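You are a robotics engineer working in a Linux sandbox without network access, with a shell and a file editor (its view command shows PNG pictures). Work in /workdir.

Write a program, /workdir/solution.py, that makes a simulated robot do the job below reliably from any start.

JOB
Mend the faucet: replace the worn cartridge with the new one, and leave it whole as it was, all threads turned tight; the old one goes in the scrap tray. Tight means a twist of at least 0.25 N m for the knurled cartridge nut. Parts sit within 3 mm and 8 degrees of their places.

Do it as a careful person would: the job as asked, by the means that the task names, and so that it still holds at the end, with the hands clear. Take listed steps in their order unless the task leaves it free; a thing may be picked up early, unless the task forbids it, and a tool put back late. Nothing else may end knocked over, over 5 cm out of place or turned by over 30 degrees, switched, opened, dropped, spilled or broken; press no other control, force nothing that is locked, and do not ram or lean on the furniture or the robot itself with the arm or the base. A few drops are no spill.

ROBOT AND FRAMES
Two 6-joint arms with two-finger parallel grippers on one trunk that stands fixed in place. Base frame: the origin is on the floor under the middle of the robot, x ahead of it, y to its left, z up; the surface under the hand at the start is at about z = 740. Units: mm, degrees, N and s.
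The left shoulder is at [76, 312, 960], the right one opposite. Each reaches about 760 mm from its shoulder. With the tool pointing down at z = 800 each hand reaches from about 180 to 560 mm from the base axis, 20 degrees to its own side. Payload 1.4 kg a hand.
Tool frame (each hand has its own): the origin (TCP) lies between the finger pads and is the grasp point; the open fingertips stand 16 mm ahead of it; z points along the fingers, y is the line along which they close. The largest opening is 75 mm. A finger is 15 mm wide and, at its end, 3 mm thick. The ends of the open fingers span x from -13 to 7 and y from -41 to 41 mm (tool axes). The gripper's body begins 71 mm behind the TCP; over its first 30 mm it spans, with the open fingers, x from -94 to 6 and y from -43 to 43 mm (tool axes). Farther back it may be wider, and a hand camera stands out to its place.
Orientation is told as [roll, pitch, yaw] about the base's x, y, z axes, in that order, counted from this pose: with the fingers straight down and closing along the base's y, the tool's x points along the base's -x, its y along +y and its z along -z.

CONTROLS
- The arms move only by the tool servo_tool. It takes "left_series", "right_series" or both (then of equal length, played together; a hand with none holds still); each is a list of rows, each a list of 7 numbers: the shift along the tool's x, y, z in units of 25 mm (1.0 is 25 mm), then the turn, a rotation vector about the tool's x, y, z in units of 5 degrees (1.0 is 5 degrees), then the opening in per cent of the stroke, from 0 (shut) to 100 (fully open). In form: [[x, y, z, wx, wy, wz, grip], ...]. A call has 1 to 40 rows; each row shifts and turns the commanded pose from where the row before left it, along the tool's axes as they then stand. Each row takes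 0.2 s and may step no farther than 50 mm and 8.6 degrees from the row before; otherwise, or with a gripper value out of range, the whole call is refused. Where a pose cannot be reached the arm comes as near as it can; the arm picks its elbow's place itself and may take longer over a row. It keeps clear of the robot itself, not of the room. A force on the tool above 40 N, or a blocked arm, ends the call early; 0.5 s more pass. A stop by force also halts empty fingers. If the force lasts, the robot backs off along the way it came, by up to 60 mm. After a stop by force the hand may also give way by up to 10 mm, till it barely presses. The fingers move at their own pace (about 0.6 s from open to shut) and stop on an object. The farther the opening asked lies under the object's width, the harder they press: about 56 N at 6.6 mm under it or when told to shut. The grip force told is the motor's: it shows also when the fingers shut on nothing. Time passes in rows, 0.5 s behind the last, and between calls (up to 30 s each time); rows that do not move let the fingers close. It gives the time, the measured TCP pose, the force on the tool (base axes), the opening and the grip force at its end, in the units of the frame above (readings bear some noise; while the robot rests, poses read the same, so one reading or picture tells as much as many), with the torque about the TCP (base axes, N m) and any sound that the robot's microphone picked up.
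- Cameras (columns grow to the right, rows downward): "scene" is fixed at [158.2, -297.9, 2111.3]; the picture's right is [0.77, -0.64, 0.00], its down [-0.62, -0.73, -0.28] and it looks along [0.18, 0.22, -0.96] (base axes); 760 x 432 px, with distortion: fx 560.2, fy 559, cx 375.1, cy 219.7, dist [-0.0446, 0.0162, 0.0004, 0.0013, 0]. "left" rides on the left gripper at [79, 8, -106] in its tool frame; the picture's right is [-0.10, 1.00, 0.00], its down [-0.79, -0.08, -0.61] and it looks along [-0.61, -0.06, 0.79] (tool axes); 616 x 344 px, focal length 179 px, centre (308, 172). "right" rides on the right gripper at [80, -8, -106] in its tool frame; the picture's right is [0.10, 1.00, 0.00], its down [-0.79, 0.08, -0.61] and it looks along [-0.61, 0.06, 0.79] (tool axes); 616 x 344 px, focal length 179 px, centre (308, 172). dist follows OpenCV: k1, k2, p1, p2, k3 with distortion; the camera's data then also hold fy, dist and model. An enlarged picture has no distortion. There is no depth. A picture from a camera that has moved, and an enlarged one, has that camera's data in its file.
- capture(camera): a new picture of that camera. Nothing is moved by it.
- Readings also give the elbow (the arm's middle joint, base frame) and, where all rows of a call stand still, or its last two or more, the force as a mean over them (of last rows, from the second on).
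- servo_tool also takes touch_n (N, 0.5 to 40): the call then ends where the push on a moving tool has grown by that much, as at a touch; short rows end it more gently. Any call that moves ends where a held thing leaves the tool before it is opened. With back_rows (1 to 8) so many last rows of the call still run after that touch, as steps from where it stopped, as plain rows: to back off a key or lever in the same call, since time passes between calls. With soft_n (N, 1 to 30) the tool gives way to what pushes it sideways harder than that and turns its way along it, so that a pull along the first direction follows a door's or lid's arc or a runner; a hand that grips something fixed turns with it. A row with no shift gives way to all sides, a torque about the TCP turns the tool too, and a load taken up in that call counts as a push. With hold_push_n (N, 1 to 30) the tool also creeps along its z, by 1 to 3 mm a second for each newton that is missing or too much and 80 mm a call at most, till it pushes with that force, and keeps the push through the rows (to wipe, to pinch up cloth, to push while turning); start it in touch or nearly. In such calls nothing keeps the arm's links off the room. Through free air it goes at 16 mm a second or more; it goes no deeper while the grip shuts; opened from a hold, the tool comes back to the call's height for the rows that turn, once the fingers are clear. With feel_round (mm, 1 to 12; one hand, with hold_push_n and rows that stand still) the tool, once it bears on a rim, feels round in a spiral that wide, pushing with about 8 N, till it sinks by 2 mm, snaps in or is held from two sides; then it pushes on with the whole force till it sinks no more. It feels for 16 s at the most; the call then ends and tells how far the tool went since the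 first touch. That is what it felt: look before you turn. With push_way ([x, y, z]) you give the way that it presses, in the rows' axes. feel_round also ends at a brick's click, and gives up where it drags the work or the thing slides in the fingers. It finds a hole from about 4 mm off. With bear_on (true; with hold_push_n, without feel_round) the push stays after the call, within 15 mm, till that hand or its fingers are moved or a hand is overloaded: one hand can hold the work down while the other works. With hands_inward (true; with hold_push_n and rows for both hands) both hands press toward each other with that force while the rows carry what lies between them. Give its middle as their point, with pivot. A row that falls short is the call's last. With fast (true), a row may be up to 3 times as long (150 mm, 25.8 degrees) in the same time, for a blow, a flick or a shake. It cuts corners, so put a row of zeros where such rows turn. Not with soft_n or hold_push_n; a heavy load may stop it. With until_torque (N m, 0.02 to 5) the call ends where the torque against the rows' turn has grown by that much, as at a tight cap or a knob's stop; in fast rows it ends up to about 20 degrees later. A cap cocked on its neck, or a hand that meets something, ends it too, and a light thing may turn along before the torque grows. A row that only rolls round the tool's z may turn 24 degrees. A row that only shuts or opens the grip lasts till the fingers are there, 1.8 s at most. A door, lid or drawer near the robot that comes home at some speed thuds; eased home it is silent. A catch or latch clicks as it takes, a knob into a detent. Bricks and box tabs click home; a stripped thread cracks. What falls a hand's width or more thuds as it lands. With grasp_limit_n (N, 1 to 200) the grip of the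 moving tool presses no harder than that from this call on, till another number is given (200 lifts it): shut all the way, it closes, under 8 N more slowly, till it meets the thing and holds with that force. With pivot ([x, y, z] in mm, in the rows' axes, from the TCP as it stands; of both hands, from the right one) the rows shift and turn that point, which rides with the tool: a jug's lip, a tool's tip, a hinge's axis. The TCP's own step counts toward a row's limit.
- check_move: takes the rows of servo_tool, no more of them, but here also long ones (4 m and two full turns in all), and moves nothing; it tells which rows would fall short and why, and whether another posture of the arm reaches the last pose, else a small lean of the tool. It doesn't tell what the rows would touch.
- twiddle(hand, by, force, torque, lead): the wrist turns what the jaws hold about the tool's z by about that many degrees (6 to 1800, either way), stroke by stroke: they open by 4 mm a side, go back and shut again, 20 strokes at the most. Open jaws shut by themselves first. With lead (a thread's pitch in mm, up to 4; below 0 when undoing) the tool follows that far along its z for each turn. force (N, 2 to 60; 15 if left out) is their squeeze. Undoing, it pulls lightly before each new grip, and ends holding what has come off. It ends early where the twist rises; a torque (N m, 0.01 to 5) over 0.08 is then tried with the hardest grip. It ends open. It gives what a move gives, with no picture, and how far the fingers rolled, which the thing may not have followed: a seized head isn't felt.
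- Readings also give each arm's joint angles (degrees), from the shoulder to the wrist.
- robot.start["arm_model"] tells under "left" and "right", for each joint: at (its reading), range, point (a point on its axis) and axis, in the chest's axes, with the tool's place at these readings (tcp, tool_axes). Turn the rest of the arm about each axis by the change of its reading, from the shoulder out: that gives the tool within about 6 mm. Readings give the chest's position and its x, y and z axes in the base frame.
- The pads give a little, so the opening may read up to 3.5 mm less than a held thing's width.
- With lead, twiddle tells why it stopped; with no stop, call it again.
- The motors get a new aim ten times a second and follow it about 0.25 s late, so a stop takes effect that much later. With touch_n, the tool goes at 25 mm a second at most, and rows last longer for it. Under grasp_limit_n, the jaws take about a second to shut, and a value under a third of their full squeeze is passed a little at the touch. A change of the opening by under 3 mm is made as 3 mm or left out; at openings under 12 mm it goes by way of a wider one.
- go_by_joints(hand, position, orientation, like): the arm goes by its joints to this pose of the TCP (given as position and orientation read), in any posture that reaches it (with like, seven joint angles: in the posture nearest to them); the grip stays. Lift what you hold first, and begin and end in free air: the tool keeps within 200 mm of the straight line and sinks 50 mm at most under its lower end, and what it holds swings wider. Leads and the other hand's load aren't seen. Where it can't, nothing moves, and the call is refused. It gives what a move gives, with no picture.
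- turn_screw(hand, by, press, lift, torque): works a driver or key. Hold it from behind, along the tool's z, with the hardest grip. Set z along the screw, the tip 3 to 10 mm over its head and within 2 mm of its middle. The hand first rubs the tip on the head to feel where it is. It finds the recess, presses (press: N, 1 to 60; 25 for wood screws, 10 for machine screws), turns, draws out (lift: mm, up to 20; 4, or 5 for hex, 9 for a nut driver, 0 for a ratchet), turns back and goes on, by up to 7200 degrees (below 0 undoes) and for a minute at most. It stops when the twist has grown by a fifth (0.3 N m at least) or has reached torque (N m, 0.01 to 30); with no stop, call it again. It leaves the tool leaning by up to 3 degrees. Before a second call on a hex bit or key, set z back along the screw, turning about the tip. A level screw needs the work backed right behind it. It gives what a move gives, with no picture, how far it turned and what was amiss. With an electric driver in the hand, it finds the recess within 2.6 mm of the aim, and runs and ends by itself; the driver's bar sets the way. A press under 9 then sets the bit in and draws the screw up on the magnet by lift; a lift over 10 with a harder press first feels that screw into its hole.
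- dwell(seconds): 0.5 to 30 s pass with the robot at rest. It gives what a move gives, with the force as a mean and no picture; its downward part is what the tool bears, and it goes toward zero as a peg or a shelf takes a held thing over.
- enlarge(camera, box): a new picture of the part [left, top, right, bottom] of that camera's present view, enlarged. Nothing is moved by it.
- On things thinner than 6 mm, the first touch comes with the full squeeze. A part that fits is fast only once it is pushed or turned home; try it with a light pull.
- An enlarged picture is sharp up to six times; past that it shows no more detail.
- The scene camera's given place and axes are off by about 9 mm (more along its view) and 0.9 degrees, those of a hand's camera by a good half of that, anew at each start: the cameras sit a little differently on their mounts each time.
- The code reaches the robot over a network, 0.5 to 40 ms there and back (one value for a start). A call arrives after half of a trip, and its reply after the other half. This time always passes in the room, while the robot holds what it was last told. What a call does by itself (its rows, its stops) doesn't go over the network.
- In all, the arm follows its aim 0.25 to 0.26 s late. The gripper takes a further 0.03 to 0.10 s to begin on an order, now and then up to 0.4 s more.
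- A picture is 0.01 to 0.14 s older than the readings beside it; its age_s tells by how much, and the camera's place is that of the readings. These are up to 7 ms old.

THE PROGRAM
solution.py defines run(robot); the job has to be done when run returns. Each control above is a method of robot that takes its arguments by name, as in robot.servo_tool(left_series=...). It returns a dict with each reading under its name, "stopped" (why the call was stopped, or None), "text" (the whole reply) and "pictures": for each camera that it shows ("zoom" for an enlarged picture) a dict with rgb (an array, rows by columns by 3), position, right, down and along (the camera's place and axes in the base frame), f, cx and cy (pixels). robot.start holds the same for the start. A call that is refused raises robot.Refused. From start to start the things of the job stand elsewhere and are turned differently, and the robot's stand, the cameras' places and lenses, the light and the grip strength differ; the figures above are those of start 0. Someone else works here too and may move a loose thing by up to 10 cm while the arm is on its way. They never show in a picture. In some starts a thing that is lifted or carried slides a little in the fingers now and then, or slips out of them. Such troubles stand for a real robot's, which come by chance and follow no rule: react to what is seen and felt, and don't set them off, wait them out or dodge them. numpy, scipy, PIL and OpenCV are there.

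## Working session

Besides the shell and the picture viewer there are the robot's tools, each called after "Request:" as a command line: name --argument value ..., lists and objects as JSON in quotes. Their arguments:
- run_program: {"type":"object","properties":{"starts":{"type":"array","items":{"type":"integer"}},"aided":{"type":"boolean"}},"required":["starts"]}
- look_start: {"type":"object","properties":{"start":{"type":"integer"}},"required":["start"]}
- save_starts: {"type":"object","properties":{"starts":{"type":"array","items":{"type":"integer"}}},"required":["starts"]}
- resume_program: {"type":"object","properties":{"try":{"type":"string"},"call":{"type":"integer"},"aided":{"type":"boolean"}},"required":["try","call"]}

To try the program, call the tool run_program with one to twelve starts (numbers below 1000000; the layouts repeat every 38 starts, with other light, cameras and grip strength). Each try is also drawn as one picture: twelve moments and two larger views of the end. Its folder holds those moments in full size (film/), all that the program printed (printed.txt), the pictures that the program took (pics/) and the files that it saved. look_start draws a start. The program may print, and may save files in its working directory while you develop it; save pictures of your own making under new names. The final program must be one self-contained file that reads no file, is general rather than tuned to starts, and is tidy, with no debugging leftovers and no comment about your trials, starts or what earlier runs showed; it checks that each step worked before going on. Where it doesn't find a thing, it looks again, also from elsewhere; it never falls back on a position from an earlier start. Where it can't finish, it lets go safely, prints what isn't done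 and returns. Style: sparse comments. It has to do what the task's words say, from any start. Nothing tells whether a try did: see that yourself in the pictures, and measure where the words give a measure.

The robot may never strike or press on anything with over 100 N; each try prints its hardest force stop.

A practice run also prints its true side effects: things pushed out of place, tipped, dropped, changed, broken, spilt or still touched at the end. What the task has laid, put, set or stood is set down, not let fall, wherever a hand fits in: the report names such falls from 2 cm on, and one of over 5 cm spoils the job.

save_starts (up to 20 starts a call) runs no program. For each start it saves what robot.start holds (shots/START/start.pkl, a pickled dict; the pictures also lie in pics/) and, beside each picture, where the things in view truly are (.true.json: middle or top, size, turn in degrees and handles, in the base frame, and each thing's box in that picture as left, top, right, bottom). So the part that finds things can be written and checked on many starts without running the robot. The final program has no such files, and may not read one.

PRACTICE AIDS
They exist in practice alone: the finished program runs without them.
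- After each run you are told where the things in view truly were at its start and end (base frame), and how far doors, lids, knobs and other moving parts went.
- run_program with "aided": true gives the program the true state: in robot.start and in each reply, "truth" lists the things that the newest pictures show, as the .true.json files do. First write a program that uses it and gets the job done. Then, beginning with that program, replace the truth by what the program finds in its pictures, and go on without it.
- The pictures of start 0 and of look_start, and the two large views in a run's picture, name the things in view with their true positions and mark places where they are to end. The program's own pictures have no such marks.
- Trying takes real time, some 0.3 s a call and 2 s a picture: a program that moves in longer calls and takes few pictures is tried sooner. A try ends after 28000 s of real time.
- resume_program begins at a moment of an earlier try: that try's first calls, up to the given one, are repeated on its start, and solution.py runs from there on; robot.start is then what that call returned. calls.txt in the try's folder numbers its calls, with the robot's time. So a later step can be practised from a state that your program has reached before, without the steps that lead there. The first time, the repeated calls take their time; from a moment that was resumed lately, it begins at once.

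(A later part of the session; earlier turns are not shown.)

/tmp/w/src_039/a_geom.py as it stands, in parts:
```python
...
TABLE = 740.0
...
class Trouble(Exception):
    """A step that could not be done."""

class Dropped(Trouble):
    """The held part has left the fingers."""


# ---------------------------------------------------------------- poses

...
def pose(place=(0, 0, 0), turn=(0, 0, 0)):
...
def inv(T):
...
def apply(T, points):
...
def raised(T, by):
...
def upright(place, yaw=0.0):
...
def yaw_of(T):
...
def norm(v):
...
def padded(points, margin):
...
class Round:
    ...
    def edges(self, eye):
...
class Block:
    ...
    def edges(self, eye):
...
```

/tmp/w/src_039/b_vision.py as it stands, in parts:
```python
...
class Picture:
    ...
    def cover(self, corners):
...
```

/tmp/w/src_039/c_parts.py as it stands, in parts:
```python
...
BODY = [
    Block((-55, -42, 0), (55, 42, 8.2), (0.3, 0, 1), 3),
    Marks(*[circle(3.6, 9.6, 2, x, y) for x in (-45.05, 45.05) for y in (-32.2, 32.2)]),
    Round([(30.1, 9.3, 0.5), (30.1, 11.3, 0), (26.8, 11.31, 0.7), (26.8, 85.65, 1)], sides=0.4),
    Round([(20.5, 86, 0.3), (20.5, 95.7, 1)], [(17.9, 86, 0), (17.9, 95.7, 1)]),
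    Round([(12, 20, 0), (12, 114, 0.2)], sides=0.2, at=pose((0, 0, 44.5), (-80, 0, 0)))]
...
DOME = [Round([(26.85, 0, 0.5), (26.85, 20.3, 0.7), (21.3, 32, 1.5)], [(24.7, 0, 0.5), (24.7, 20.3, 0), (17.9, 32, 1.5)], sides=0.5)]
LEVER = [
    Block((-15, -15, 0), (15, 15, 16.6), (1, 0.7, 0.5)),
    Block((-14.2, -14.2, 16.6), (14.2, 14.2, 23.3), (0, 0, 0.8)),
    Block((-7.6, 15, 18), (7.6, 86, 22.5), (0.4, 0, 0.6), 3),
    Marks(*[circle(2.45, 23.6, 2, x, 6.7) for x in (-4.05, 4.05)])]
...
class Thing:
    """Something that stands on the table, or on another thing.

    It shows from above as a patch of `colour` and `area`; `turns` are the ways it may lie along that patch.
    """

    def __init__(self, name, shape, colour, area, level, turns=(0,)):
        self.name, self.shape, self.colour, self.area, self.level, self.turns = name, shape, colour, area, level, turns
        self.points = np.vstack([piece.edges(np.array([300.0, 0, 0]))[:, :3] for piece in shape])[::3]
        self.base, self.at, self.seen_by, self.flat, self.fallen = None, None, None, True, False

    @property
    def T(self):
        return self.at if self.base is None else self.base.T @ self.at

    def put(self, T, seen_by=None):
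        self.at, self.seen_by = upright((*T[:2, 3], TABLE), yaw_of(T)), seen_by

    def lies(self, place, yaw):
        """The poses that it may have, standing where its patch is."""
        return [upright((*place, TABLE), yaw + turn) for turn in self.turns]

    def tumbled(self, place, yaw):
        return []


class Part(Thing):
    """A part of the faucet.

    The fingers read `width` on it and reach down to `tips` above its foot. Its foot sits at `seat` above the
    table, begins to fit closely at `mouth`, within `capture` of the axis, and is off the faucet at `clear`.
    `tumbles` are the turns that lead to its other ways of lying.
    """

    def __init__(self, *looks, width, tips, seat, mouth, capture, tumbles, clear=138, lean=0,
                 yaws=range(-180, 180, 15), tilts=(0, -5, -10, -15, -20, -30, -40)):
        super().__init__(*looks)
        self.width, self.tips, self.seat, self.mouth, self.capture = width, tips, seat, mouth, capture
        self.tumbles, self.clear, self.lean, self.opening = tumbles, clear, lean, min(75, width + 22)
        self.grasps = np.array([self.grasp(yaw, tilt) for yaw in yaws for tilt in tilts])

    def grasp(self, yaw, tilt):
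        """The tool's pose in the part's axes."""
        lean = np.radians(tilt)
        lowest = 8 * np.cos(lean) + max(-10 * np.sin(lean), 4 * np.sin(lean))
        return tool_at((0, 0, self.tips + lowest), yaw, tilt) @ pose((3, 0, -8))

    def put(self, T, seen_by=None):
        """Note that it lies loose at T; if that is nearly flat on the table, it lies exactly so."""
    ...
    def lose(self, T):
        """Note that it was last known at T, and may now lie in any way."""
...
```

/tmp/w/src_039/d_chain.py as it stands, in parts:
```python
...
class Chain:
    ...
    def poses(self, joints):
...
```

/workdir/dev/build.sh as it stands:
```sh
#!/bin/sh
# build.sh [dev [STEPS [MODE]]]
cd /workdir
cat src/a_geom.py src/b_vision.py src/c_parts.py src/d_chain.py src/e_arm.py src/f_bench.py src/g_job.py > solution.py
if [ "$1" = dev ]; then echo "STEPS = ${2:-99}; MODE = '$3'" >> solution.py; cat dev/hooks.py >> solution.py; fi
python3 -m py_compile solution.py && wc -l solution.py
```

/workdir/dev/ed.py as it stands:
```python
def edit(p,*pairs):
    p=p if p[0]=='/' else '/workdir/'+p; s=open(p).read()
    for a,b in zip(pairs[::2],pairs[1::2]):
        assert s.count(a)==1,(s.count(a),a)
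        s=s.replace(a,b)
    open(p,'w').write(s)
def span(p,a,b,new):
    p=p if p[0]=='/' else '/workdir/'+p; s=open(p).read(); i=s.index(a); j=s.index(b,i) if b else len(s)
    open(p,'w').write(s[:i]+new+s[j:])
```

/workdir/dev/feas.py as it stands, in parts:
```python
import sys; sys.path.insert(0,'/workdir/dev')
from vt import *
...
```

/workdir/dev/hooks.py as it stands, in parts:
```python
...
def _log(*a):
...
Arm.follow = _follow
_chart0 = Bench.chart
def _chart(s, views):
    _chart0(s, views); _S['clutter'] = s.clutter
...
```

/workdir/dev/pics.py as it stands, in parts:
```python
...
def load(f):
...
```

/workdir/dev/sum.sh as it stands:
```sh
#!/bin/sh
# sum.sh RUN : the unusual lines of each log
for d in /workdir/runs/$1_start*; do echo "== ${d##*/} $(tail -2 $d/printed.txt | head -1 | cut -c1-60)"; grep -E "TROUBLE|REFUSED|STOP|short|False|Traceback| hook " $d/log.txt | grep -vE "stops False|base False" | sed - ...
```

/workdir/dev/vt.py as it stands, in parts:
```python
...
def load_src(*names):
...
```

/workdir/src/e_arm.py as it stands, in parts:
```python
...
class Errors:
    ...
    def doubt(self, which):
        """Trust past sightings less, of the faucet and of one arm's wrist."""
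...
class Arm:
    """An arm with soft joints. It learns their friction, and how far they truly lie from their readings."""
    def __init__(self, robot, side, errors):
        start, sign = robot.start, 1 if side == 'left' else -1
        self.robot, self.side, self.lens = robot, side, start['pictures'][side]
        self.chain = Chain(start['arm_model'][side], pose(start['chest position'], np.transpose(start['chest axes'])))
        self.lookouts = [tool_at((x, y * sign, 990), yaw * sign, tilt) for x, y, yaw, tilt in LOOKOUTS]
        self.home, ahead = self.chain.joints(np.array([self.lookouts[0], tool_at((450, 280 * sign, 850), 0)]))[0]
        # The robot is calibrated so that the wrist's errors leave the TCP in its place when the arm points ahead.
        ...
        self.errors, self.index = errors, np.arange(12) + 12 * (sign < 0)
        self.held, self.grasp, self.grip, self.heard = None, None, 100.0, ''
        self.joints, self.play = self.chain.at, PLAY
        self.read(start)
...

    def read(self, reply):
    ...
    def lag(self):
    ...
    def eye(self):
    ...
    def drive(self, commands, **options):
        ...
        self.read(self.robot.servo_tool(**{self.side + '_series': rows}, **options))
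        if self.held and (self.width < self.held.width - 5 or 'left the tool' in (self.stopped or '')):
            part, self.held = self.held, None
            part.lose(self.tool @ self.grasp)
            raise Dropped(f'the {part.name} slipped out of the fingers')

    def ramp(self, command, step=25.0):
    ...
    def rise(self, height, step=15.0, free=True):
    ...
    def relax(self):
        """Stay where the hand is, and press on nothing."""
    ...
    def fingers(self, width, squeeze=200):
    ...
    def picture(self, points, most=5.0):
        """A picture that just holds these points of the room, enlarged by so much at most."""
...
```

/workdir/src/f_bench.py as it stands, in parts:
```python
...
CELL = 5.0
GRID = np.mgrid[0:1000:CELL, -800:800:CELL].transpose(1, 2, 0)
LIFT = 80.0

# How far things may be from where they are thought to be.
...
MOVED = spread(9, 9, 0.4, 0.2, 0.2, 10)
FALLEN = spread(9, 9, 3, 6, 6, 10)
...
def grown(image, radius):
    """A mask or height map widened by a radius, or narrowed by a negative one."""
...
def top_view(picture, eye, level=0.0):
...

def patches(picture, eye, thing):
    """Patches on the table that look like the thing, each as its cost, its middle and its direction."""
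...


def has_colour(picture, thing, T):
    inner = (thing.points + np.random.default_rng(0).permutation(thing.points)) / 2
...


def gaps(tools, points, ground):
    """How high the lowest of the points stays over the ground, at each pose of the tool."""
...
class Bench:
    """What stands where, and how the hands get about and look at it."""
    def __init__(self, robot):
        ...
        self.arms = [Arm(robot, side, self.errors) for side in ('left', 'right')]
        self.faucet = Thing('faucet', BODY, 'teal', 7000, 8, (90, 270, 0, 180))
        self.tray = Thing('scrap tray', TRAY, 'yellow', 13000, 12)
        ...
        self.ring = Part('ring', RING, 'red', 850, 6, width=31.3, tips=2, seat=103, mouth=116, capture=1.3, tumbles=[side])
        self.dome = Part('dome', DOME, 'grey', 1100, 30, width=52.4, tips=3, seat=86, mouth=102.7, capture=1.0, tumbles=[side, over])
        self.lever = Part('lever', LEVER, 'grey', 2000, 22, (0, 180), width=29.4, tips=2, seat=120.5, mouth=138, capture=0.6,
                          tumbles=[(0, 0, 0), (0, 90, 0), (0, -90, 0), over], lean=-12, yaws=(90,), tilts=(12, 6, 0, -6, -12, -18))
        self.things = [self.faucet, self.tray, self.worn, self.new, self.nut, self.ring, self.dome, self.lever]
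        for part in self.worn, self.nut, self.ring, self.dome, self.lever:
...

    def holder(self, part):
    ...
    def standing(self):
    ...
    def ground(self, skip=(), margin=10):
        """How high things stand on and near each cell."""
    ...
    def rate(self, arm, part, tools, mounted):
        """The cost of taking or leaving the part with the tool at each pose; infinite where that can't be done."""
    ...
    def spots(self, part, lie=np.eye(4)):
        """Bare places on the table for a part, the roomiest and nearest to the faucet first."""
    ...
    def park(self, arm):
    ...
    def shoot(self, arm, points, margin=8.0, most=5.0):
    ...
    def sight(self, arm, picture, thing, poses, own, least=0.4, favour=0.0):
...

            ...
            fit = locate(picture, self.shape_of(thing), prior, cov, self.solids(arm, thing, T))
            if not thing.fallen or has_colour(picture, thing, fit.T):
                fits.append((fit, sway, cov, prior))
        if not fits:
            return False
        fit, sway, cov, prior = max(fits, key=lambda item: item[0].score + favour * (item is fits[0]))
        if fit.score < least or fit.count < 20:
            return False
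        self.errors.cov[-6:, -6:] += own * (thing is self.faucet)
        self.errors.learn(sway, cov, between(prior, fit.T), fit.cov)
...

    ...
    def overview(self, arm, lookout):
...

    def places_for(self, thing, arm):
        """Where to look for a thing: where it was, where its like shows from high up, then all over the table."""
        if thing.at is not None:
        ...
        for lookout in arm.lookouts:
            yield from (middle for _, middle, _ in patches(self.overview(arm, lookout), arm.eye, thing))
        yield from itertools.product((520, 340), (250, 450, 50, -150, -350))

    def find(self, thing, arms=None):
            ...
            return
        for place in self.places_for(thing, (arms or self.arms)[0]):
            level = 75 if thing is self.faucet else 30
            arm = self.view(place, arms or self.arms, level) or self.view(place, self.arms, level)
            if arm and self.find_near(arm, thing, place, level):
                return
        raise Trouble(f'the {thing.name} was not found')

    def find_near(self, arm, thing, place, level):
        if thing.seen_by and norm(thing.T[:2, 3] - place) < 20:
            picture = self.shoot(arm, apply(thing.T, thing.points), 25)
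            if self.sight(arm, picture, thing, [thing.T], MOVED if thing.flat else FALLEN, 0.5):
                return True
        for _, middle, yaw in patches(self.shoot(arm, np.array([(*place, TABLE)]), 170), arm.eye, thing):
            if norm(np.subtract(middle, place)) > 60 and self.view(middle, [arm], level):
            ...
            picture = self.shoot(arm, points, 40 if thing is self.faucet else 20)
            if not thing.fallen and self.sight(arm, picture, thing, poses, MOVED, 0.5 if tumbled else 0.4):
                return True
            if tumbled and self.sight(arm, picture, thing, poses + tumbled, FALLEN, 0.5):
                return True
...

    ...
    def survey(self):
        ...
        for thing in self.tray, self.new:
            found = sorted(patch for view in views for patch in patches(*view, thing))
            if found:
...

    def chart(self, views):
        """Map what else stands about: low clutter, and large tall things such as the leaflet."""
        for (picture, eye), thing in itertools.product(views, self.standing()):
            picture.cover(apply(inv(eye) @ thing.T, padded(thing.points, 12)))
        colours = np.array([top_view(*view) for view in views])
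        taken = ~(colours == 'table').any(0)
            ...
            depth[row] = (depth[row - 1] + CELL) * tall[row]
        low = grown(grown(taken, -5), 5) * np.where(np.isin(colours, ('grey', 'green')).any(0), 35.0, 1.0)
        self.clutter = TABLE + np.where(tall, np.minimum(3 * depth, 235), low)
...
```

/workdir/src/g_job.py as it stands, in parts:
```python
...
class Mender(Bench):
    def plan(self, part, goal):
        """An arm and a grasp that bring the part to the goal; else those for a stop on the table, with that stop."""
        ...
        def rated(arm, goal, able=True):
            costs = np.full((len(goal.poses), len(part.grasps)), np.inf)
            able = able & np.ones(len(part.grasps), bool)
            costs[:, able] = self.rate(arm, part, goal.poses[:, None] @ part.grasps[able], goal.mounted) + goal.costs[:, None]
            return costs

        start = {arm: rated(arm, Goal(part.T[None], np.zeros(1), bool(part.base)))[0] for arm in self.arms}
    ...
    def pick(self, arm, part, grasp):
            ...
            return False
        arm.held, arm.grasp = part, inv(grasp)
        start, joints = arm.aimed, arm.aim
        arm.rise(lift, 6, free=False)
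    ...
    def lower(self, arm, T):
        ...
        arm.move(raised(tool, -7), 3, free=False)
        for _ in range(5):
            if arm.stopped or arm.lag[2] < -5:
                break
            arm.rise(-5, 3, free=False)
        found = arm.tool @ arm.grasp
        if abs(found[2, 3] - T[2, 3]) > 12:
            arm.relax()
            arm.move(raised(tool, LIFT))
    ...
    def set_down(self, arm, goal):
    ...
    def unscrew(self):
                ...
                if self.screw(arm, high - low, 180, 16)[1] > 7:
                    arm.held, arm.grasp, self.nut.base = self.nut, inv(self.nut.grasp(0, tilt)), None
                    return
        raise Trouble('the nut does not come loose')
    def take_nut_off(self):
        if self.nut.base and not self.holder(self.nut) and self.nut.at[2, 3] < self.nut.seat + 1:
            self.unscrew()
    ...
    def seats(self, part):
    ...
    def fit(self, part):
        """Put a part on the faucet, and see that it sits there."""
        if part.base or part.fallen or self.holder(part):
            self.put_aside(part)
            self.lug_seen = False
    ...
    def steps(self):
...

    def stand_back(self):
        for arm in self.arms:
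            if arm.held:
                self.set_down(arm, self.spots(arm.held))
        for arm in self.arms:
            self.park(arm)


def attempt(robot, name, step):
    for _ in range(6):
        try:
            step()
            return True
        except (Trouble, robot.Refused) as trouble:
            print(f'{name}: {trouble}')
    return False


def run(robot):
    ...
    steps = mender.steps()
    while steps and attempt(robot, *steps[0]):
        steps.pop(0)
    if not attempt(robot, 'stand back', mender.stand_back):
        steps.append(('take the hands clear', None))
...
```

```bash
cd /workdir && cat > /tmp/w/e2.py <<'E'
import sys; sys.path.insert(0,'/workdir/dev')
from ed import *
edit('src/a_geom.py','''

class Dropped(Trouble):
    """The held part has left the fingers."""
''','')
edit('src/c_parts.py',
'''    It shows from above as a patch of `colour` and `area`; `turns` are the ways it may lie along that patch.
    """

    def __init__(self, name, shape, colour, area, level, turns=(0,)):
        self.name, self.shape, self.colour, self.area, self.level, self.turns = name, shape, colour, area, level, turns
''','''    It shows from above as a patch of `colour` and `area`; `turns` are the ways it may lie along that patch.
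    A fit of its shape that scores `sure` leaves no doubt.
    """

    def __init__(self, name, shape, colour, area, level, turns=(0,), sure=0.52):
        self.name, self.shape, self.colour, self.area, self.level, self.turns, self.sure = name, shape, colour, area, level, turns, sure
''',
'''    `tumbles` are the turns that lead to its other ways of lying.
''','''    `tumbles` are the turns that lead to its other ways of lying. `makeshifts` are further grasps, for the table only.
''',
'''tilts=(0, -5, -10, -15, -20, -30, -40)):''','''tilts=(0, -5, -10, -15, -20, -30, -40), makeshifts=()):''',
'''        self.grasps = np.array([self.grasp(yaw, tilt) for yaw in yaws for tilt in tilts])

    def grasp(self, yaw, tilt):
''','''        self.grasps = np.array([self.grasp(*way) for way in [*itertools.product(yaws, tilts), *makeshifts]])
        self.makeshift = np.arange(len(self.grasps)) >= len(yaws) * len(tilts)

    def grasp(self, yaw, tilt, higher=0):
''','''self.tips + lowest)''','''self.tips + higher + lowest)''')
edit('src/e_arm.py',
'''        self.held, self.grasp, self.grip, self.heard = None, None, 100.0, ''
''','''        self.held, self.grasp, self.gripped, self.grip, self.heard = None, None, 0.0, 100.0, ''
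''',
'''        if self.held and (self.width < self.held.width - 5 or 'left the tool' in (self.stopped or '')):
            part, self.held = self.held, None
            part.lose(self.tool @ self.grasp)
            raise Dropped(f'the {part.name} slipped out of the fingers')
''','''        if self.held and (self.width < self.gripped - 5 or 'left the tool' in (self.stopped or '')):
            self.note_slip()

    def hold(self, part, grasp):
        self.held, self.grasp, self.gripped = part, inv(grasp), self.width

    def note_slip(self):
        """The held part has either fallen, or hangs lower in the fingers by a narrower end."""
        part, T, self.held = self.held, self.tool @ self.grasp, None
        self.fingers(0)
        if self.width > 3:
            self.hold(part, inv(raised(T, -28)) @ self.tool)
            raise Trouble(f'the {part.name} slid in the fingers')
        part.lose(T)
        raise Trouble(f'the {part.name} slipped out of the fingers')
''')
s=open('src/f_bench.py').read()
a=s.index('def patches('); b=s.index('def has_colour(')
open('src/f_bench.py','w').write(s[:a]+s[b:])
edit('src/f_bench.py',
"""Thing('faucet', BODY, 'teal', 7000, 8, (90, 270, 0, 180))""","""Thing('faucet', BODY, 'teal', 7000, 8, (90, 270, 0, 180), 0.44)""",
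"""        self.dome = Part('dome', DOME, 'grey', 1100, 30, width=52.4, tips=3, seat=86, mouth=102.7, capture=1.0, tumbles=[side, over])
        self.lever = Part('lever', LEVER, 'grey', 2000, 22, (0, 180), width=29.4, tips=2, seat=120.5, mouth=138, capture=0.6,
                          tumbles=[(0, 0, 0), (0, 90, 0), (0, -90, 0), over], lean=-12, yaws=(90,), tilts=(12, 6, 0, -6, -12, -18))
""","""        self.dome = Part('dome', DOME, 'grey', 1100, 30, (0,), 0.6, width=52.4, tips=3, seat=86, mouth=102.7, capture=1.0, tumbles=[side, over])
        self.lever = Part('lever', LEVER, 'grey', 2000, 22, (0, 180), 0.6, width=29.4, tips=2, seat=120.5, mouth=138, capture=0.6,
                          tumbles=[(0, 0, 0), (0, 90, 0), (0, -90, 0), over], lean=-12, yaws=(90,), tilts=(12, 6, 0, -6, -12, -18),
                          makeshifts=itertools.product((90, -90), (30, 12, 0, -18, -35, -50), (0, 9)))
""",
'''            if not thing.fallen or has_colour(picture, thing, fit.T):
                fits.append((fit, sway, cov, prior))
        if not fits:
            return False
        fit, sway, cov, prior = max(fits, key=lambda item: item[0].score + favour * (item is fits[0]))
        if fit.score < least or fit.count < 20:
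            return False
''','''            if fit.score >= least and fit.count > 35 and (not thing.fallen or has_colour(picture, thing, fit.T)):
                fits.append((fit.score + favour * (T is poses[0]), fit, sway, cov, prior))
        if not fits:
            return False
        _, fit, sway, cov, prior = max(fits, key=lambda item: item[0])
''',
'''    def places_for(self, thing, arm):
''','''    def cover_known(self, picture, eye, margin, but=None):
        for thing in self.standing():
            for piece in thing.shape if but not in (thing, thing.base) else ():
                picture.cover(apply(inv(eye) @ thing.T, padded(piece.edges(np.array([300.0, 0, 0]))[:, :3], margin)))

    def patches(self, picture, eye, thing):
        """Patches on the table that look like the thing, each as its cost, its middle and its direction."""
        self.cover_known(picture, eye, 3, thing)
        view = top_view(picture, eye, thing.level)
        if thing.colour == 'grey':
            view[grown(self.clutter == TABLE + LOW, 10)] = ''
        gap = np.clip(thing.area / 300, 10, 22)
        count, labels = cv2.connectedComponents(grown(grown(view == thing.colour, gap), -gap).astype(np.uint8))
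        found = []
        for patch in (labels == k for k in range(1, count)):
            size, around = patch.sum() * CELL ** 2 / thing.area, view[grown(patch, 25) & ~grown(patch, 10)]
            if 0.2 < size < 4 and np.sum(around == 'table') > 0.3 * np.sum(around != ''):
                middle, (length, breadth), angle = cv2.minAreaRect(GRID[patch].astype(np.float32))
                far = norm(middle - eye[:2, 3]) / 500 if thing.at is None else norm(middle - thing.T[:2, 3]) / 150
                found.append((abs(np.log(size)) + far, middle, angle - 90 * (length > breadth)))
        return sorted(found)[:3]

    def places_for(self, thing, arm):
''',
'''in patches(self.overview(arm, lookout), arm.eye, thing))''','''in self.patches(self.overview(arm, lookout), arm.eye, thing))''',
'''        for place in self.places_for(thing, (arms or self.arms)[0]):
            level = 75 if thing is self.faucet else 30
            arm = self.view(place, arms or self.arms, level) or self.view(place, self.arms, level)
            if arm and self.find_near(arm, thing, place, level):
                return
''','''        level = 75 if thing is self.faucet else 30
        for least in thing.sure, thing.sure - 0.1:
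            for place in self.places_for(thing, (arms or self.arms)[0]):
                arm = self.view(place, arms or self.arms, level) or self.view(place, self.arms, level)
                if arm and self.find_near(arm, thing, place, level, least):
                    return
''',
'''    def find_near(self, arm, thing, place, level):''','''    def find_near(self, arm, thing, place, level, least):''',
'''MOVED if thing.flat else FALLEN, 0.5):''','''MOVED if thing.flat else FALLEN, least):''',
'''in patches(self.shoot(''','''in self.patches(self.shoot(''',
'''poses, MOVED, 0.5 if tumbled else 0.4):''','''poses, MOVED, least):''',
'''poses + tumbled, FALLEN, 0.5):''','''poses + tumbled, FALLEN, least):''',
'''for patch in patches(*view, thing))''','''for patch in self.patches(*view, thing))''',
'''        for (picture, eye), thing in itertools.product(views, self.standing()):
            picture.cover(apply(inv(eye) @ thing.T, padded(thing.points, 12)))
''','''        for view in views:
            self.cover_known(*view, 15)
''',
'''.any(0), 35.0, 1.0)''','''.any(0), LOW, 1.0)''',
'''LIFT = 80.0
''','''LIFT, LOW = 80.0, 35.0
''')
edit('src/g_job.py',
'''            able = able & np.ones(len(part.grasps), bool)
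            costs[:, able] = self.rate(arm, part, goal.poses[:, None] @ part.grasps[able], goal.mounted) + goal.costs[:, None]
            return costs
''','''            able = able & ~(part.makeshift & goal.mounted)
            costs[:, able] = self.rate(arm, part, goal.poses[:, None] @ part.grasps[able], goal.mounted) + goal.costs[:, None]
            return costs + part.makeshift
''',
'''        arm.held, arm.grasp = part, inv(grasp)
''','''        arm.hold(part, grasp)
''',
'''                    arm.held, arm.grasp, self.nut.base = self.nut, inv(self.nut.grasp(0, tilt)), None
''','''                    arm.hold(self.nut, self.nut.grasp(0, tilt))
                    self.nut.base = None
''',
'''        for _ in range(5):
            if arm.stopped or arm.lag[2] < -5:
                break
            arm.rise(-5, 3, free=False)
        found = arm.tool @ arm.grasp
        if abs(found[2, 3] - T[2, 3]) > 12:
''','''        for _ in range(9):
            if arm.stopped or arm.lag[2] < -5:
                break
            arm.rise(-5, 3, free=False)
        found = arm.tool @ arm.grasp
        if not -40 < found[2, 3] - T[2, 3] < 12:
''',
'''        if part.base or part.fallen or self.holder(part):
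''','''        if part.base or part.fallen:
''',
'''        if self.nut.base and not self.holder(self.nut) and self.nut.at''','''        if self.nut.base and self.nut.at''',
'''    def stand_back(self):
        for arm in self.arms:
            if arm.held:
                self.set_down(arm, self.spots(arm.held))
        for arm in self.arms:
            self.park(arm)


def attempt(robot, name, step):
    for _ in range(6):
        try:
            step()
            return True
        except (Trouble, robot.Refused) as trouble:
            print(f'{name}: {trouble}')
    return False
''','''    def free_hands(self):
        for arm in self.arms:
            part = arm.held
            if part:
                self.set_down(arm, self.spots(part))
                part.lose(part.T)

    def stand_back(self):
        for arm in self.arms:
            self.park(arm)

    def attempt(self, name, step):
        for _ in range(8):
            try:
                self.free_hands()
                step()
                return True
            except (Trouble, self.robot.Refused) as trouble:
                print(f'{name}: {trouble}')
        return False
''',
'''attempt(robot, *steps[0])''','''mender.attempt(*steps[0])''',
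'''not attempt(robot, 'stand back',''','''not mender.attempt('stand back',''')
E
python3 /tmp/w/e2.py && sh dev/build.sh dev 99 && cat > /tmp/w/cramp.py <<'E'
import sys; sys.path.insert(0,'/workdir/dev')
from vt import *
g=load_src('a_geom','b_vision','c_parts','d_chain','e_arm','f_bench','g_job'); globals().update({k:v for k,v in g.items() if k[0]!='_'})
class R: start=pickle.load(open('/workdir/shots/13/start.pkl','rb')); Refused=KeyError
m=Mender(R); m.clutter=pickle.load(open('/workdir/runs/043_start51/dbg.pkl','rb'))['clutter']
m.faucet.put(upright((475,130,740),0)); m.worn.put(upright((475,-300,740),0)); m.new.base,m.new.at=m.faucet,upright((0,0,62))
p=m.lever; p.put(upright((448,232,740),-41)@pose((0,-35.5,0)))
t=time.time(); arm,gr,st=m.plan(p,m.seats(p)); i=[k for k,x in enumerate(p.grasps) if np.allclose(x,gr)]; print(arm.side,i,st is not None,time.time()-t)
print(m.rate(arm,p,p.T@p.grasps,False).round(1))
# random moves
rng=np.random.default_rng(0); fails=[]; n=0
for k in range(400):
    T=upright((*(np.array([475,130])+rng.uniform(-170,170,2)),740),rng.uniform(-80,40)); p.put(T)
    if gaps(T[None],p.points*(1,1,0),m.ground([p],5))[0]<-0.5: continue
    n+=1
    c=[m.rate(a,p,p.T@p.grasps,False) for a in m.arms]
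    if not np.isfinite(c).any(): fails.append((*T[:2,3].round(),round(yaw_of(T))))
    elif not np.isfinite(np.array(c)[:,:6]).any(): n+=1000
print(n,len(fails),fails)
E
python3 /tmp/w/cramp.py
```

```text
1828 solution.py
left [5, 12] False 0.028224706649780273
[inf inf inf inf inf 7.1 inf inf inf inf inf inf 7.1 7.1 2.8 2.8 inf 3.4 inf inf 8.5 8.5 8.9 3.9 inf inf inf inf inf inf]
18146 10 [(np.float64(620.0), np.float64(289.0), -78), (np.float64(443.0), np.float64(269.0), -75), (np.float64(631.0), np.float64(275.0), 10), (np.float64(337.0), np.float64(-38.0), -41), (np.float64(439.0), np.float64(229.0), -24), (np.float64(625.0), np.float64(80.0), -28), (np.float64(443.0), np.float64(256.0), -27), (np.float64(606.0), np.float64(260.0), -14), (np.float64(430.0), np.float64(246.0), -19), (np.float64(437.0), np.float64(217.0), 3)]
```

```bash
cd /workdir && python3 - <<'E'
import sys; sys.path.insert(0,'/workdir/dev')
from ed import *
edit('dev/hooks.py','''_chart0 = Bench.chart
''','''_hold0 = Arm.hold
def _hold(s, part, grasp):
    _hold0(s, part, grasp)
    rng = _S.setdefault('rng', np.random.default_rng(int(s.lens['rgb'].sum()) + len(MODE)))
    if MODE.startswith('fault') and s.width > 20 and _S.get('faults', 0) < 4 and _S['calls'] > _S.get('calm', 0) and rng.random() < 0.3:
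        _S['faults'] = _S.get('faults', 0) + 1; _S['calm'] = _S['calls'] + 40
        slide, h = 'cartridge' in part.name and rng.random() < 0.5, rng.uniform(10, 50)
        _log('FAULT', part.name, 'mounted' if part.base else 'table', 'slide' if slide else f'drop from {h:.0f}')
        if not slide: s.rise(h, 6, free=False)
        s.held = None; s.fingers(s.width + 12); s.relax()
        s.rise(rng.uniform(18, 28) if slide else 45 if part.base else 30)
        s.held = part; s.fingers(0)
Arm.hold = _hold
_chart0 = Bench.chart
''')
edit('dev/sum.sh','TROUBLE|','TROUBLE|FAULT|')
E
sh dev/build.sh dev 99 fault
```

```text
1841 solution.py
```

Request:
run_program --starts '[44,51,76,77,79,81,83,88]' --aided true

```text
start 44: the program ran to its end; ended at 41 s after 31 calls; force stops 0; side effects: none; picture: runs/044_start44/film.png
truly, at the start (base frame, mm): new cartridge middle [540.0, -92.0, 778.0], turned -47.0 degrees; heat limit ring middle [425.0, 230.0, 848.0], turned -180.0 degrees; faucet lever middle [425.0, 266.0, 872.0], turned -180.0 degrees; faucet dome middle [425.0, 230.0, 842.0], turned -180.0 degrees; scrap tray top [478.0, 67.0, 744.0], turned 72.0 degrees; bleach cup middle [180.0, 240.0, 756.0], turned -82.0 degrees; cup cover middle [240.0, 40.0, 749.0], turned -86.0 degrees; scrap tray middle [478.0, 67.0, 751.0], turned 72.0 degrees
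truly, at the end (base frame, mm): new cartridge middle [540.0, -92.0, 778.0], turned -47.0 degrees; heat limit ring middle [425.0, 230.0, 848.0], turned -180.0 degrees; faucet lever middle [425.0, 266.0, 872.0], turned -180.0 degrees; faucet dome middle [425.0, 230.0, 842.0], turned -180.0 degrees; worn cartridge middle [425.0, 231.0, 840.0], turned -180.0 degrees; scrap tray top [478.0, 67.0, 744.0], turned 72.0 degrees; bleach cup middle [180.0, 240.0, 756.0], turned -82.0 degrees
y", line 1116, in cover_known
    picture.cover(apply(inv(eye) @ thing.T, padded(piece.edges(np.array([300.0, 0, 0]))[:, :3], margin)))
    ~~~~~~~~~~~~~^^^^^^^^^^^^^^^^^^^^^^^^^^^^^^^^^^^^^^^^^^^^^^^^^^^^^^^^^^^^^^^^^^^^^^^^^^^^^^^^^^^^^^^^
  File "solution.py", line 281, in cover
    cv2.fillConvexPoly(self.covered, cv2.convexHull(np.rint(self.project(corners).clip(-9999, 9999)).astype(np.int32)), 1)
    ~~~~~~~~~~~~~~~~~~^^^^^^^^^^^^^^^^^^^^^^^^^^^^^^^^^^^^^^^^^^^^^^^^^^^^^^^^^^^^^^^^^^^^^^^^^^^^^^^^^^^^^^^^^^^^^^^^^^^^
cv2.error: OpenCV(4.12.0) /io/opencv/modules/imgproc/src/drawing.cpp:2404: error: (-215:Assertion failed) points.checkVector(2, CV_32S) >= 0 in function 'fillConvexPoly'


calls 31 pics 13 real 70 cpu 18

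start 51: the program ran to its end; ended at 40 s after 31 calls; force stops 0; side effects: none; picture: runs/044_start51/film.png
truly, at the start (base frame, mm): new cartridge middle [331.0, -205.0, 778.0], turned -30.0 degrees; heat limit ring middle [475.0, 130.0, 848.0], turned -180.0 degrees; faucet lever middle [475.0, 166.0, 872.0], turned -180.0 degrees; faucet dome middle [475.0, 130.0, 842.0], turned -180.0 degrees; scrap tray top [475.0, -300.0, 744.0], turned -90.0 degrees; bleach cup middle [230.0, 140.0, 756.0], turned -82.0 degrees; cup cover middle [290.0, -60.0, 749.0], turned -86.0 degrees; scrap tray middle [475.0, -300.0, 751.0], turned -90.0 degrees
truly, at the end (base frame, mm): new cartridge middle [331.0, -205.0, 778.0], turned -30.0 degrees; heat limit ring middle [475.0, 130.0, 848.0], turned -180.0 degrees; faucet lever middle [475.0, 166.0, 872.0], turned -180.0 degrees; faucet dome middle [475.0, 130.0, 842.0], turned -180.0 degrees; worn cartridge middle [475.0, 132.0, 840.0], turned -180.0 degrees; scrap tray top [475.0, -300.0, 744.0], turned -90.0 degrees; scrap tray middle [475.0, -300.0, 751.0], turned -90.0 degrees; bleach cup middle [230.0, 140.0, 756.0], turned -82.0 degrees; cup cover middle [290.0, -60.0, 749.0], turned -86.0 degrees
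y", line 1116, in cover_known
    picture.cover(apply(inv(eye) @ thing.T, padded(piece.edges(np.array([300.0, 0, 0]))[:, :3], margin)))
    ~~~~~~~~~~~~~^^^^^^^^^^^^^^^^^^^^^^^^^^^^^^^^^^^^^^^^^^^^^^^^^^^^^^^^^^^^^^^^^^^^^^^^^^^^^^^^^^^^^^^^
  File "solution.py", line 281, in cover
    cv2.fillConvexPoly(self.covered, cv2.convexHull(np.rint(self.project(corners).clip(-9999, 9999)).astype(np.int32)), 1)
    ~~~~~~~~~~~~~~~~~~^^^^^^^^^^^^^^^^^^^^^^^^^^^^^^^^^^^^^^^^^^^^^^^^^^^^^^^^^^^^^^^^^^^^^^^^^^^^^^^^^^^^^^^^^^^^^^^^^^^^
cv2.error: OpenCV(4.12.0) /io/opencv/modules/imgproc/src/drawing.cpp:2404: error: (-215:Assertion failed) points.checkVector(2, CV_32S) >= 0 in function 'fillConvexPoly'


calls 31 pics 13 real 68 cpu 18

start 76: the program ran to its end; ended at 40 s after 31 calls; force stops 0; side effects: none; picture: runs/044_start76/film.png
truly, at the start (base frame, mm): new cartridge middle [510.0, -73.0, 778.0], turned -29.0 degrees; heat limit ring middle [525.0, 130.0, 848.0], turned -180.0 degrees; faucet lever middle [525.0, 166.0, 872.0], turned -180.0 degrees; faucet dome middle [525.0, 130.0, 842.0], turned -180.0 degrees; scrap tray top [484.0, -247.0, 744.0], turned 50.0 degrees; cup cover middle [340.0, -60.0, 749.0], turned -86.0 degrees; bleach cup middle [280.0, 140.0, 756.0], turned -82.0 degrees; scrap tray middle [484.0, -247.0, 751.0], turned 50.0 degrees
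truly, at the end (base frame, mm): new cartridge middle [510.0, -73.0, 778.0], turned -29.0 degrees; heat limit ring middle [525.0, 130.0, 848.0], turned -180.0 degrees; faucet lever middle [525.0, 166.0, 872.0], turned -180.0 degrees; faucet dome middle [525.0, 130.0, 842.0], turned -180.0 degrees; worn cartridge middle [525.0, 132.0, 840.0], turned -180.0 degrees; scrap tray top [484.0, -247.0, 744.0], turned 50.0 degrees; scrap tray middle [484.0, -247.0, 751.0], turned 50.0 degrees; bleach cup middle [280.0, 140.0, 756.0], turned -82.0 degrees; cup cover middle [340.0, -60.0, 749.0], turned -86.0 degrees
y", line 1116, in cover_known
    picture.cover(apply(inv(eye) @ thing.T, padded(piece.edges(np.array([300.0, 0, 0]))[:, :3], margin)))
    ~~~~~~~~~~~~~^^^^^^^^^^^^^^^^^^^^^^^^^^^^^^^^^^^^^^^^^^^^^^^^^^^^^^^^^^^^^^^^^^^^^^^^^^^^^^^^^^^^^^^^
  File "solution.py", line 281, in cover
    cv2.fillConvexPoly(self.covered, cv2.convexHull(np.rint(self.project(corners).clip(-9999, 9999)).astype(np.int32)), 1)
    ~~~~~~~~~~~~~~~~~~^^^^^^^^^^^^^^^^^^^^^^^^^^^^^^^^^^^^^^^^^^^^^^^^^^^^^^^^^^^^^^^^^^^^^^^^^^^^^^^^^^^^^^^^^^^^^^^^^^^^
cv2.error: OpenCV(4.12.0) /io/opencv/modules/imgproc/src/drawing.cpp:2404: error: (-215:Assertion failed) points.checkVector(2, CV_32S) >= 0 in function 'fillConvexPoly'


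calls 31 pics 13 real 68 cpu 17

start 77: the program ran to its end; ended at 37 s after 31 calls; force stops 0; side effects: none; picture: runs/044_start77/film.png
truly, at the start (base frame, mm): new cartridge middle [460.0, 452.0, 778.0], turned 113.0 degrees; heat limit ring middle [425.0, 330.0, 848.0], turned -180.0 degrees; faucet lever middle [425.0, 366.0, 872.0], turned -180.0 degrees; faucet dome middle [425.0, 330.0, 842.0], turned -180.0 degrees; worn cartridge middle [425.0, 331.0, 840.0], turned -180.0 degrees; scrap tray top [407.0, 151.0, 744.0], turned 171.0 degrees; bleach cup middle [180.0, 340.0, 756.0], turned -82.0 degrees; scrap tray middle [407.0, 151.0, 751.0], turned 171.0 degrees; cup cover middle [240.0, 140.0, 749.0], turned -86.0 degrees
truly, at the end (base frame, mm): new cartridge middle [460.0, 452.0, 778.0], turned 113.0 degrees; heat limit ring middle [425.0, 330.0, 848.0], turned -180.0 degrees; faucet lever middle [425.0, 366.0, 872.0], turned -180.0 degrees; faucet dome middle [425.0, 330.0, 842.0], turned -180.0 degrees; worn cartridge middle [425.0, 331.0, 840.0], turned -180.0 degrees; scrap tray top [407.0, 151.0, 744.0], turned 171.0 degrees; bleach cup middle [180.0, 340.0, 756.0], turned -82.0 degrees; cup cover middle [240.0, 140.0, 749.0], turned -86.0 degrees; scrap tray middle [407.0, 151.0, 751.0], turned 171.0 degrees
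y", line 1116, in cover_known
    picture.cover(apply(inv(eye) @ thing.T, padded(piece.edges(np.array([300.0, 0, 0]))[:, :3], margin)))
    ~~~~~~~~~~~~~^^^^^^^^^^^^^^^^^^^^^^^^^^^^^^^^^^^^^^^^^^^^^^^^^^^^^^^^^^^^^^^^^^^^^^^^^^^^^^^^^^^^^^^^
  File "solution.py", line 281, in cover
    cv2.fillConvexPoly(self.covered, cv2.convexHull(np.rint(self.project(corners).clip(-9999, 9999)).astype(np.int32)), 1)
    ~~~~~~~~~~~~~~~~~~^^^^^^^^^^^^^^^^^^^^^^^^^^^^^^^^^^^^^^^^^^^^^^^^^^^^^^^^^^^^^^^^^^^^^^^^^^^^^^^^^^^^^^^^^^^^^^^^^^^^
cv2.error: OpenCV(4.12.0) /io/opencv/modules/imgproc/src/drawing.cpp:2404: error: (-215:Assertion failed) points.checkVector(2, CV_32S) >= 0 in function 'fillConvexPoly'


calls 31 pics 13 real 62 cpu 14

start 79: the program ran to its end; ended at 39 s after 31 calls; force stops 0; side effects: none; picture: runs/044_start79/film.png
truly, at the start (base frame, mm): new cartridge middle [650.0, 248.0, 778.0], turned -97.0 degrees; faucet lever middle [475.0, 216.0, 872.0], turned -180.0 degrees; faucet dome middle [475.0, 180.0, 842.0], turned -180.0 degrees; scrap tray top [511.0, -119.0, 744.0], turned -82.0 degrees; scrap tray middle [511.0, -119.0, 751.0], turned -82.0 degrees; bleach cup middle [230.0, 190.0, 756.0], turned -82.0 degrees; cup cover middle [290.0, -10.0, 749.0], turned -86.0 degrees; leaflet middle [729.0, -103.0, 873.0], turned -88.0 degrees
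truly, at the end (base frame, mm): new cartridge middle [650.0, 248.0, 778.0], turned -97.0 degrees; heat limit ring middle [475.0, 180.0, 848.0], turned -180.0 degrees; faucet lever middle [475.0, 216.0, 872.0], turned -180.0 degrees; faucet dome middle [475.0, 180.0, 842.0], turned -180.0 degrees; worn cartridge middle [475.0, 181.0, 840.0], turned -180.0 degrees; scrap tray top [511.0, -119.0, 744.0], turned -82.0 degrees; bleach cup middle [230.0, 190.0, 756.0], turned -82.0 degrees; scrap tray middle [511.0, -119.0, 751.0], turned -82.0 degrees
y", line 1116, in cover_known
    picture.cover(apply(inv(eye) @ thing.T, padded(piece.edges(np.array([300.0, 0, 0]))[:, :3], margin)))
    ~~~~~~~~~~~~~^^^^^^^^^^^^^^^^^^^^^^^^^^^^^^^^^^^^^^^^^^^^^^^^^^^^^^^^^^^^^^^^^^^^^^^^^^^^^^^^^^^^^^^^
  File "solution.py", line 281, in cover
    cv2.fillConvexPoly(self.covered, cv2.convexHull(np.rint(self.project(corners).clip(-9999, 9999)).astype(np.int32)), 1)
    ~~~~~~~~~~~~~~~~~~^^^^^^^^^^^^^^^^^^^^^^^^^^^^^^^^^^^^^^^^^^^^^^^^^^^^^^^^^^^^^^^^^^^^^^^^^^^^^^^^^^^^^^^^^^^^^^^^^^^^
cv2.error: OpenCV(4.12.0) /io/opencv/modules/imgproc/src/drawing.cpp:2404: error: (-215:Assertion failed) points.checkVector(2, CV_32S) >= 0 in function 'fillConvexPoly'


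calls 31 pics 13 real 71 cpu 19

start 81: the program ran to its end; ended at 48 s after 37 calls; force stops 0; side effects: none; picture: runs/044_start81/film.png
truly, at the start (base frame, mm): new cartridge middle [315.0, 111.0, 778.0], turned 149.0 degrees; heat limit ring middle [425.0, 230.0, 848.0], turned -180.0 degrees; faucet lever middle [425.0, 266.0, 872.0], turned -180.0 degrees; faucet dome middle [425.0, 230.0, 842.0], turned -180.0 degrees; scrap tray top [453.0, -28.0, 744.0], turned -166.0 degrees; bleach cup middle [180.0, 240.0, 756.0], turned -82.0 degrees; scrap tray middle [453.0, -28.0, 751.0], turned -166.0 degrees; cup cover middle [240.0, 40.0, 749.0], turned -86.0 degrees
truly, at the end (base frame, mm): new cartridge middle [315.0, 111.0, 778.0], turned 149.0 degrees; heat limit ring middle [425.0, 230.0, 848.0], turned -180.0 degrees; faucet lever middle [425.0, 266.0, 872.0], turned -180.0 degrees; faucet dome middle [425.0, 230.0, 842.0], turned -180.0 degrees; worn cartridge middle [425.0, 231.0, 840.0], turned -180.0 degrees; scrap tray top [453.0, -28.0, 744.0], turned -166.0 degrees; bleach cup middle [180.0, 240.0, 756.0], turned -82.0 degrees
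y", line 1116, in cover_known
    picture.cover(apply(inv(eye) @ thing.T, padded(piece.edges(np.array([300.0, 0, 0]))[:, :3], margin)))
    ~~~~~~~~~~~~~^^^^^^^^^^^^^^^^^^^^^^^^^^^^^^^^^^^^^^^^^^^^^^^^^^^^^^^^^^^^^^^^^^^^^^^^^^^^^^^^^^^^^^^^
  File "solution.py", line 281, in cover
    cv2.fillConvexPoly(self.covered, cv2.convexHull(np.rint(self.project(corners).clip(-9999, 9999)).astype(np.int32)), 1)
    ~~~~~~~~~~~~~~~~~~^^^^^^^^^^^^^^^^^^^^^^^^^^^^^^^^^^^^^^^^^^^^^^^^^^^^^^^^^^^^^^^^^^^^^^^^^^^^^^^^^^^^^^^^^^^^^^^^^^^^
cv2.error: OpenCV(4.12.0) /io/opencv/modules/imgproc/src/drawing.cpp:2404: error: (-215:Assertion failed) points.checkVector(2, CV_32S) >= 0 in function 'fillConvexPoly'


calls 37 pics 15 real 75 cpu 18

start 83: the program ran to its end; ended at 41 s after 31 calls; force stops 0; side effects: none; picture: runs/044_start83/film.png
truly, at the start (base frame, mm): new cartridge middle [522.0, 21.0, 778.0], turned 77.0 degrees; faucet lever middle [525.0, 266.0, 872.0], turned -180.0 degrees; faucet dome middle [525.0, 230.0, 842.0], turned -180.0 degrees; scrap tray top [525.0, -200.0, 744.0], turned -90.0 degrees; bleach cup middle [280.0, 240.0, 756.0], turned -82.0 degrees; cup cover middle [340.0, 40.0, 749.0], turned -86.0 degrees; scrap tray middle [525.0, -200.0, 751.0], turned -90.0 degrees
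truly, at the end (base frame, mm): new cartridge middle [522.0, 21.0, 778.0], turned 77.0 degrees; faucet lever middle [525.0, 266.0, 872.0], turned -180.0 degrees; faucet dome middle [525.0, 230.0, 842.0], turned -180.0 degrees; scrap tray top [525.0, -200.0, 744.0], turned -90.0 degrees; bleach cup middle [280.0, 240.0, 756.0], turned -82.0 degrees; scrap tray middle [525.0, -200.0, 751.0], turned -90.0 degrees
y", line 1116, in cover_known
    picture.cover(apply(inv(eye) @ thing.T, padded(piece.edges(np.array([300.0, 0, 0]))[:, :3], margin)))
    ~~~~~~~~~~~~~^^^^^^^^^^^^^^^^^^^^^^^^^^^^^^^^^^^^^^^^^^^^^^^^^^^^^^^^^^^^^^^^^^^^^^^^^^^^^^^^^^^^^^^^
  File "solution.py", line 281, in cover
    cv2.fillConvexPoly(self.covered, cv2.convexHull(np.rint(self.project(corners).clip(-9999, 9999)).astype(np.int32)), 1)
    ~~~~~~~~~~~~~~~~~~^^^^^^^^^^^^^^^^^^^^^^^^^^^^^^^^^^^^^^^^^^^^^^^^^^^^^^^^^^^^^^^^^^^^^^^^^^^^^^^^^^^^^^^^^^^^^^^^^^^^
cv2.error: OpenCV(4.12.0) /io/opencv/modules/imgproc/src/drawing.cpp:2404: error: (-215:Assertion failed) points.checkVector(2, CV_32S) >= 0 in function 'fillConvexPoly'


calls 31 pics 13 real 66 cpu 16

start 88: the program ran to its end; ended at 41 s after 31 calls; force stops 0; side effects: none; picture: runs/044_start88/film.png
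truly, at the start (base frame, mm): new cartridge middle [519.0, 66.0, 778.0], turned 72.0 degrees; faucet lever middle [525.0, 216.0, 872.0], turned -180.0 degrees; faucet dome middle [525.0, 180.0, 842.0], turned -180.0 degrees; scrap tray top [475.0, -155.0, 744.0], turned 176.0 degrees; bleach cup middle [280.0, 190.0, 756.0], turned -82.0 degrees; cup cover middle [340.0, -10.0, 749.0], turned -86.0 degrees; scrap tray middle [475.0, -155.0, 751.0], turned 176.0 degrees
truly, at the end (base frame, mm): new cartridge middle [519.0, 66.0, 778.0], turned 72.0 degrees; heat limit ring middle [525.0, 180.0, 848.0], turned -180.0 degrees; faucet lever middle [525.0, 216.0, 872.0], turned -180.0 degrees; faucet dome middle [525.0, 180.0, 842.0], turned -180.0 degrees; worn cartridge middle [525.0, 181.0, 840.0], turned -180.0 degrees; scrap tray top [475.0, -155.0, 744.0], turned 176.0 degrees; bleach cup middle [280.0, 190.0, 756.0], turned -82.0 degrees; scrap tray middle [475.0, -155.0, 751.0], turned 176.0 degrees
y", line 1116, in cover_known
    picture.cover(apply(inv(eye) @ thing.T, padded(piece.edges(np.array([300.0, 0, 0]))[:, :3], margin)))
    ~~~~~~~~~~~~~^^^^^^^^^^^^^^^^^^^^^^^^^^^^^^^^^^^^^^^^^^^^^^^^^^^^^^^^^^^^^^^^^^^^^^^^^^^^^^^^^^^^^^^^
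  File "solution.py", line 281, in cover
    cv2.fillConvexPoly(self.covered, cv2.convexHull(np.rint(self.project(corners).clip(-9999, 9999)).astype(np.int32)), 1)
    ~~~~~~~~~~~~~~~~~~^^^^^^^^^^^^^^^^^^^^^^^^^^^^^^^^^^^^^^^^^^^^^^^^^^^^^^^^^^^^^^^^^^^^^^^^^^^^^^^^^^^^^^^^^^^^^^^^^^^^
cv2.error: OpenCV(4.12.0) /io/opencv/modules/imgproc/src/drawing.cpp:2404: error: (-215:Assertion failed) points.checkVector(2, CV_32S) >= 0 in function 'fillConvexPoly'


calls 31 pics 13 real 67 cpu 18
```

```bash
cd /workdir && python3 - <<'E'
import sys; sys.path.insert(0,'/workdir/dev')
from ed import *
edit('src/f_bench.py','''            for piece in thing.shape if but not in (thing, thing.base) else ():
                picture.cover(apply(inv(eye) @ thing.T, padded(piece.edges(np.array([300.0, 0, 0]))[:, :3], margin)))
''','''            for points in thing.pieces if but is None or but not in (thing, thing.base) else ():
                picture.cover(apply(inv(eye) @ thing.T, padded(points, margin)))
''')
edit('src/c_parts.py','''        self.points = np.vstack([piece.edges(np.array([300.0, 0, 0]))[:, :3] for piece in shape])[::3]
''','''        self.pieces = [edges[:, :3] for edges in (piece.edges(np.array([300.0, 0, 0])) for piece in shape) if len(edges)]
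        self.points = np.vstack(self.pieces)[::3]
''')
E
sh dev/build.sh dev 2 fault
```

```text
1842 solution.py
```

Request:
run_program --starts '[44]' --aided true

```text
start 44: the program ran to its end; ended at 78 s after 55 calls; force stops 0; side effects: none; picture: runs/045_start44/film.png
truly, at the start (base frame, mm): new cartridge middle [540.0, -92.0, 778.0], turned -47.0 degrees; heat limit ring middle [425.0, 230.0, 848.0], turned -180.0 degrees; faucet lever middle [425.0, 266.0, 872.0], turned -180.0 degrees; faucet dome middle [425.0, 230.0, 842.0], turned -180.0 degrees; scrap tray top [478.0, 67.0, 744.0], turned 72.0 degrees; bleach cup middle [180.0, 240.0, 756.0], turned -82.0 degrees; cup cover middle [240.0, 40.0, 749.0], turned -86.0 degrees; scrap tray middle [478.0, 67.0, 751.0], turned 72.0 degrees
truly, at the end (base frame, mm): new cartridge middle [540.0, -92.0, 778.0], turned -47.0 degrees; heat limit ring middle [425.0, 230.0, 848.0], turned -180.0 degrees; faucet lever middle [441.0, 473.0, 752.0], turned -180.0 degrees; knurled cartridge nut middle [425.0, 230.0, 835.0], turned -180.0 degrees; faucet dome middle [425.0, 230.0, 842.0], turned -180.0 degrees; worn cartridge middle [425.0, 231.0, 840.0], turned 180.0 degrees; scrap tray top [478.0, 67.0, 744.0], turned 72.0 degrees; bleach cup middle [180.0, 240.0, 756.0], turned -82.0 degrees
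The faucet is mended.
calls 55 pics 17 real 81 cpu 18
```

```bash
cd /workdir && sh dev/build.sh dev 99 fault
```

```text
1842 solution.py
```

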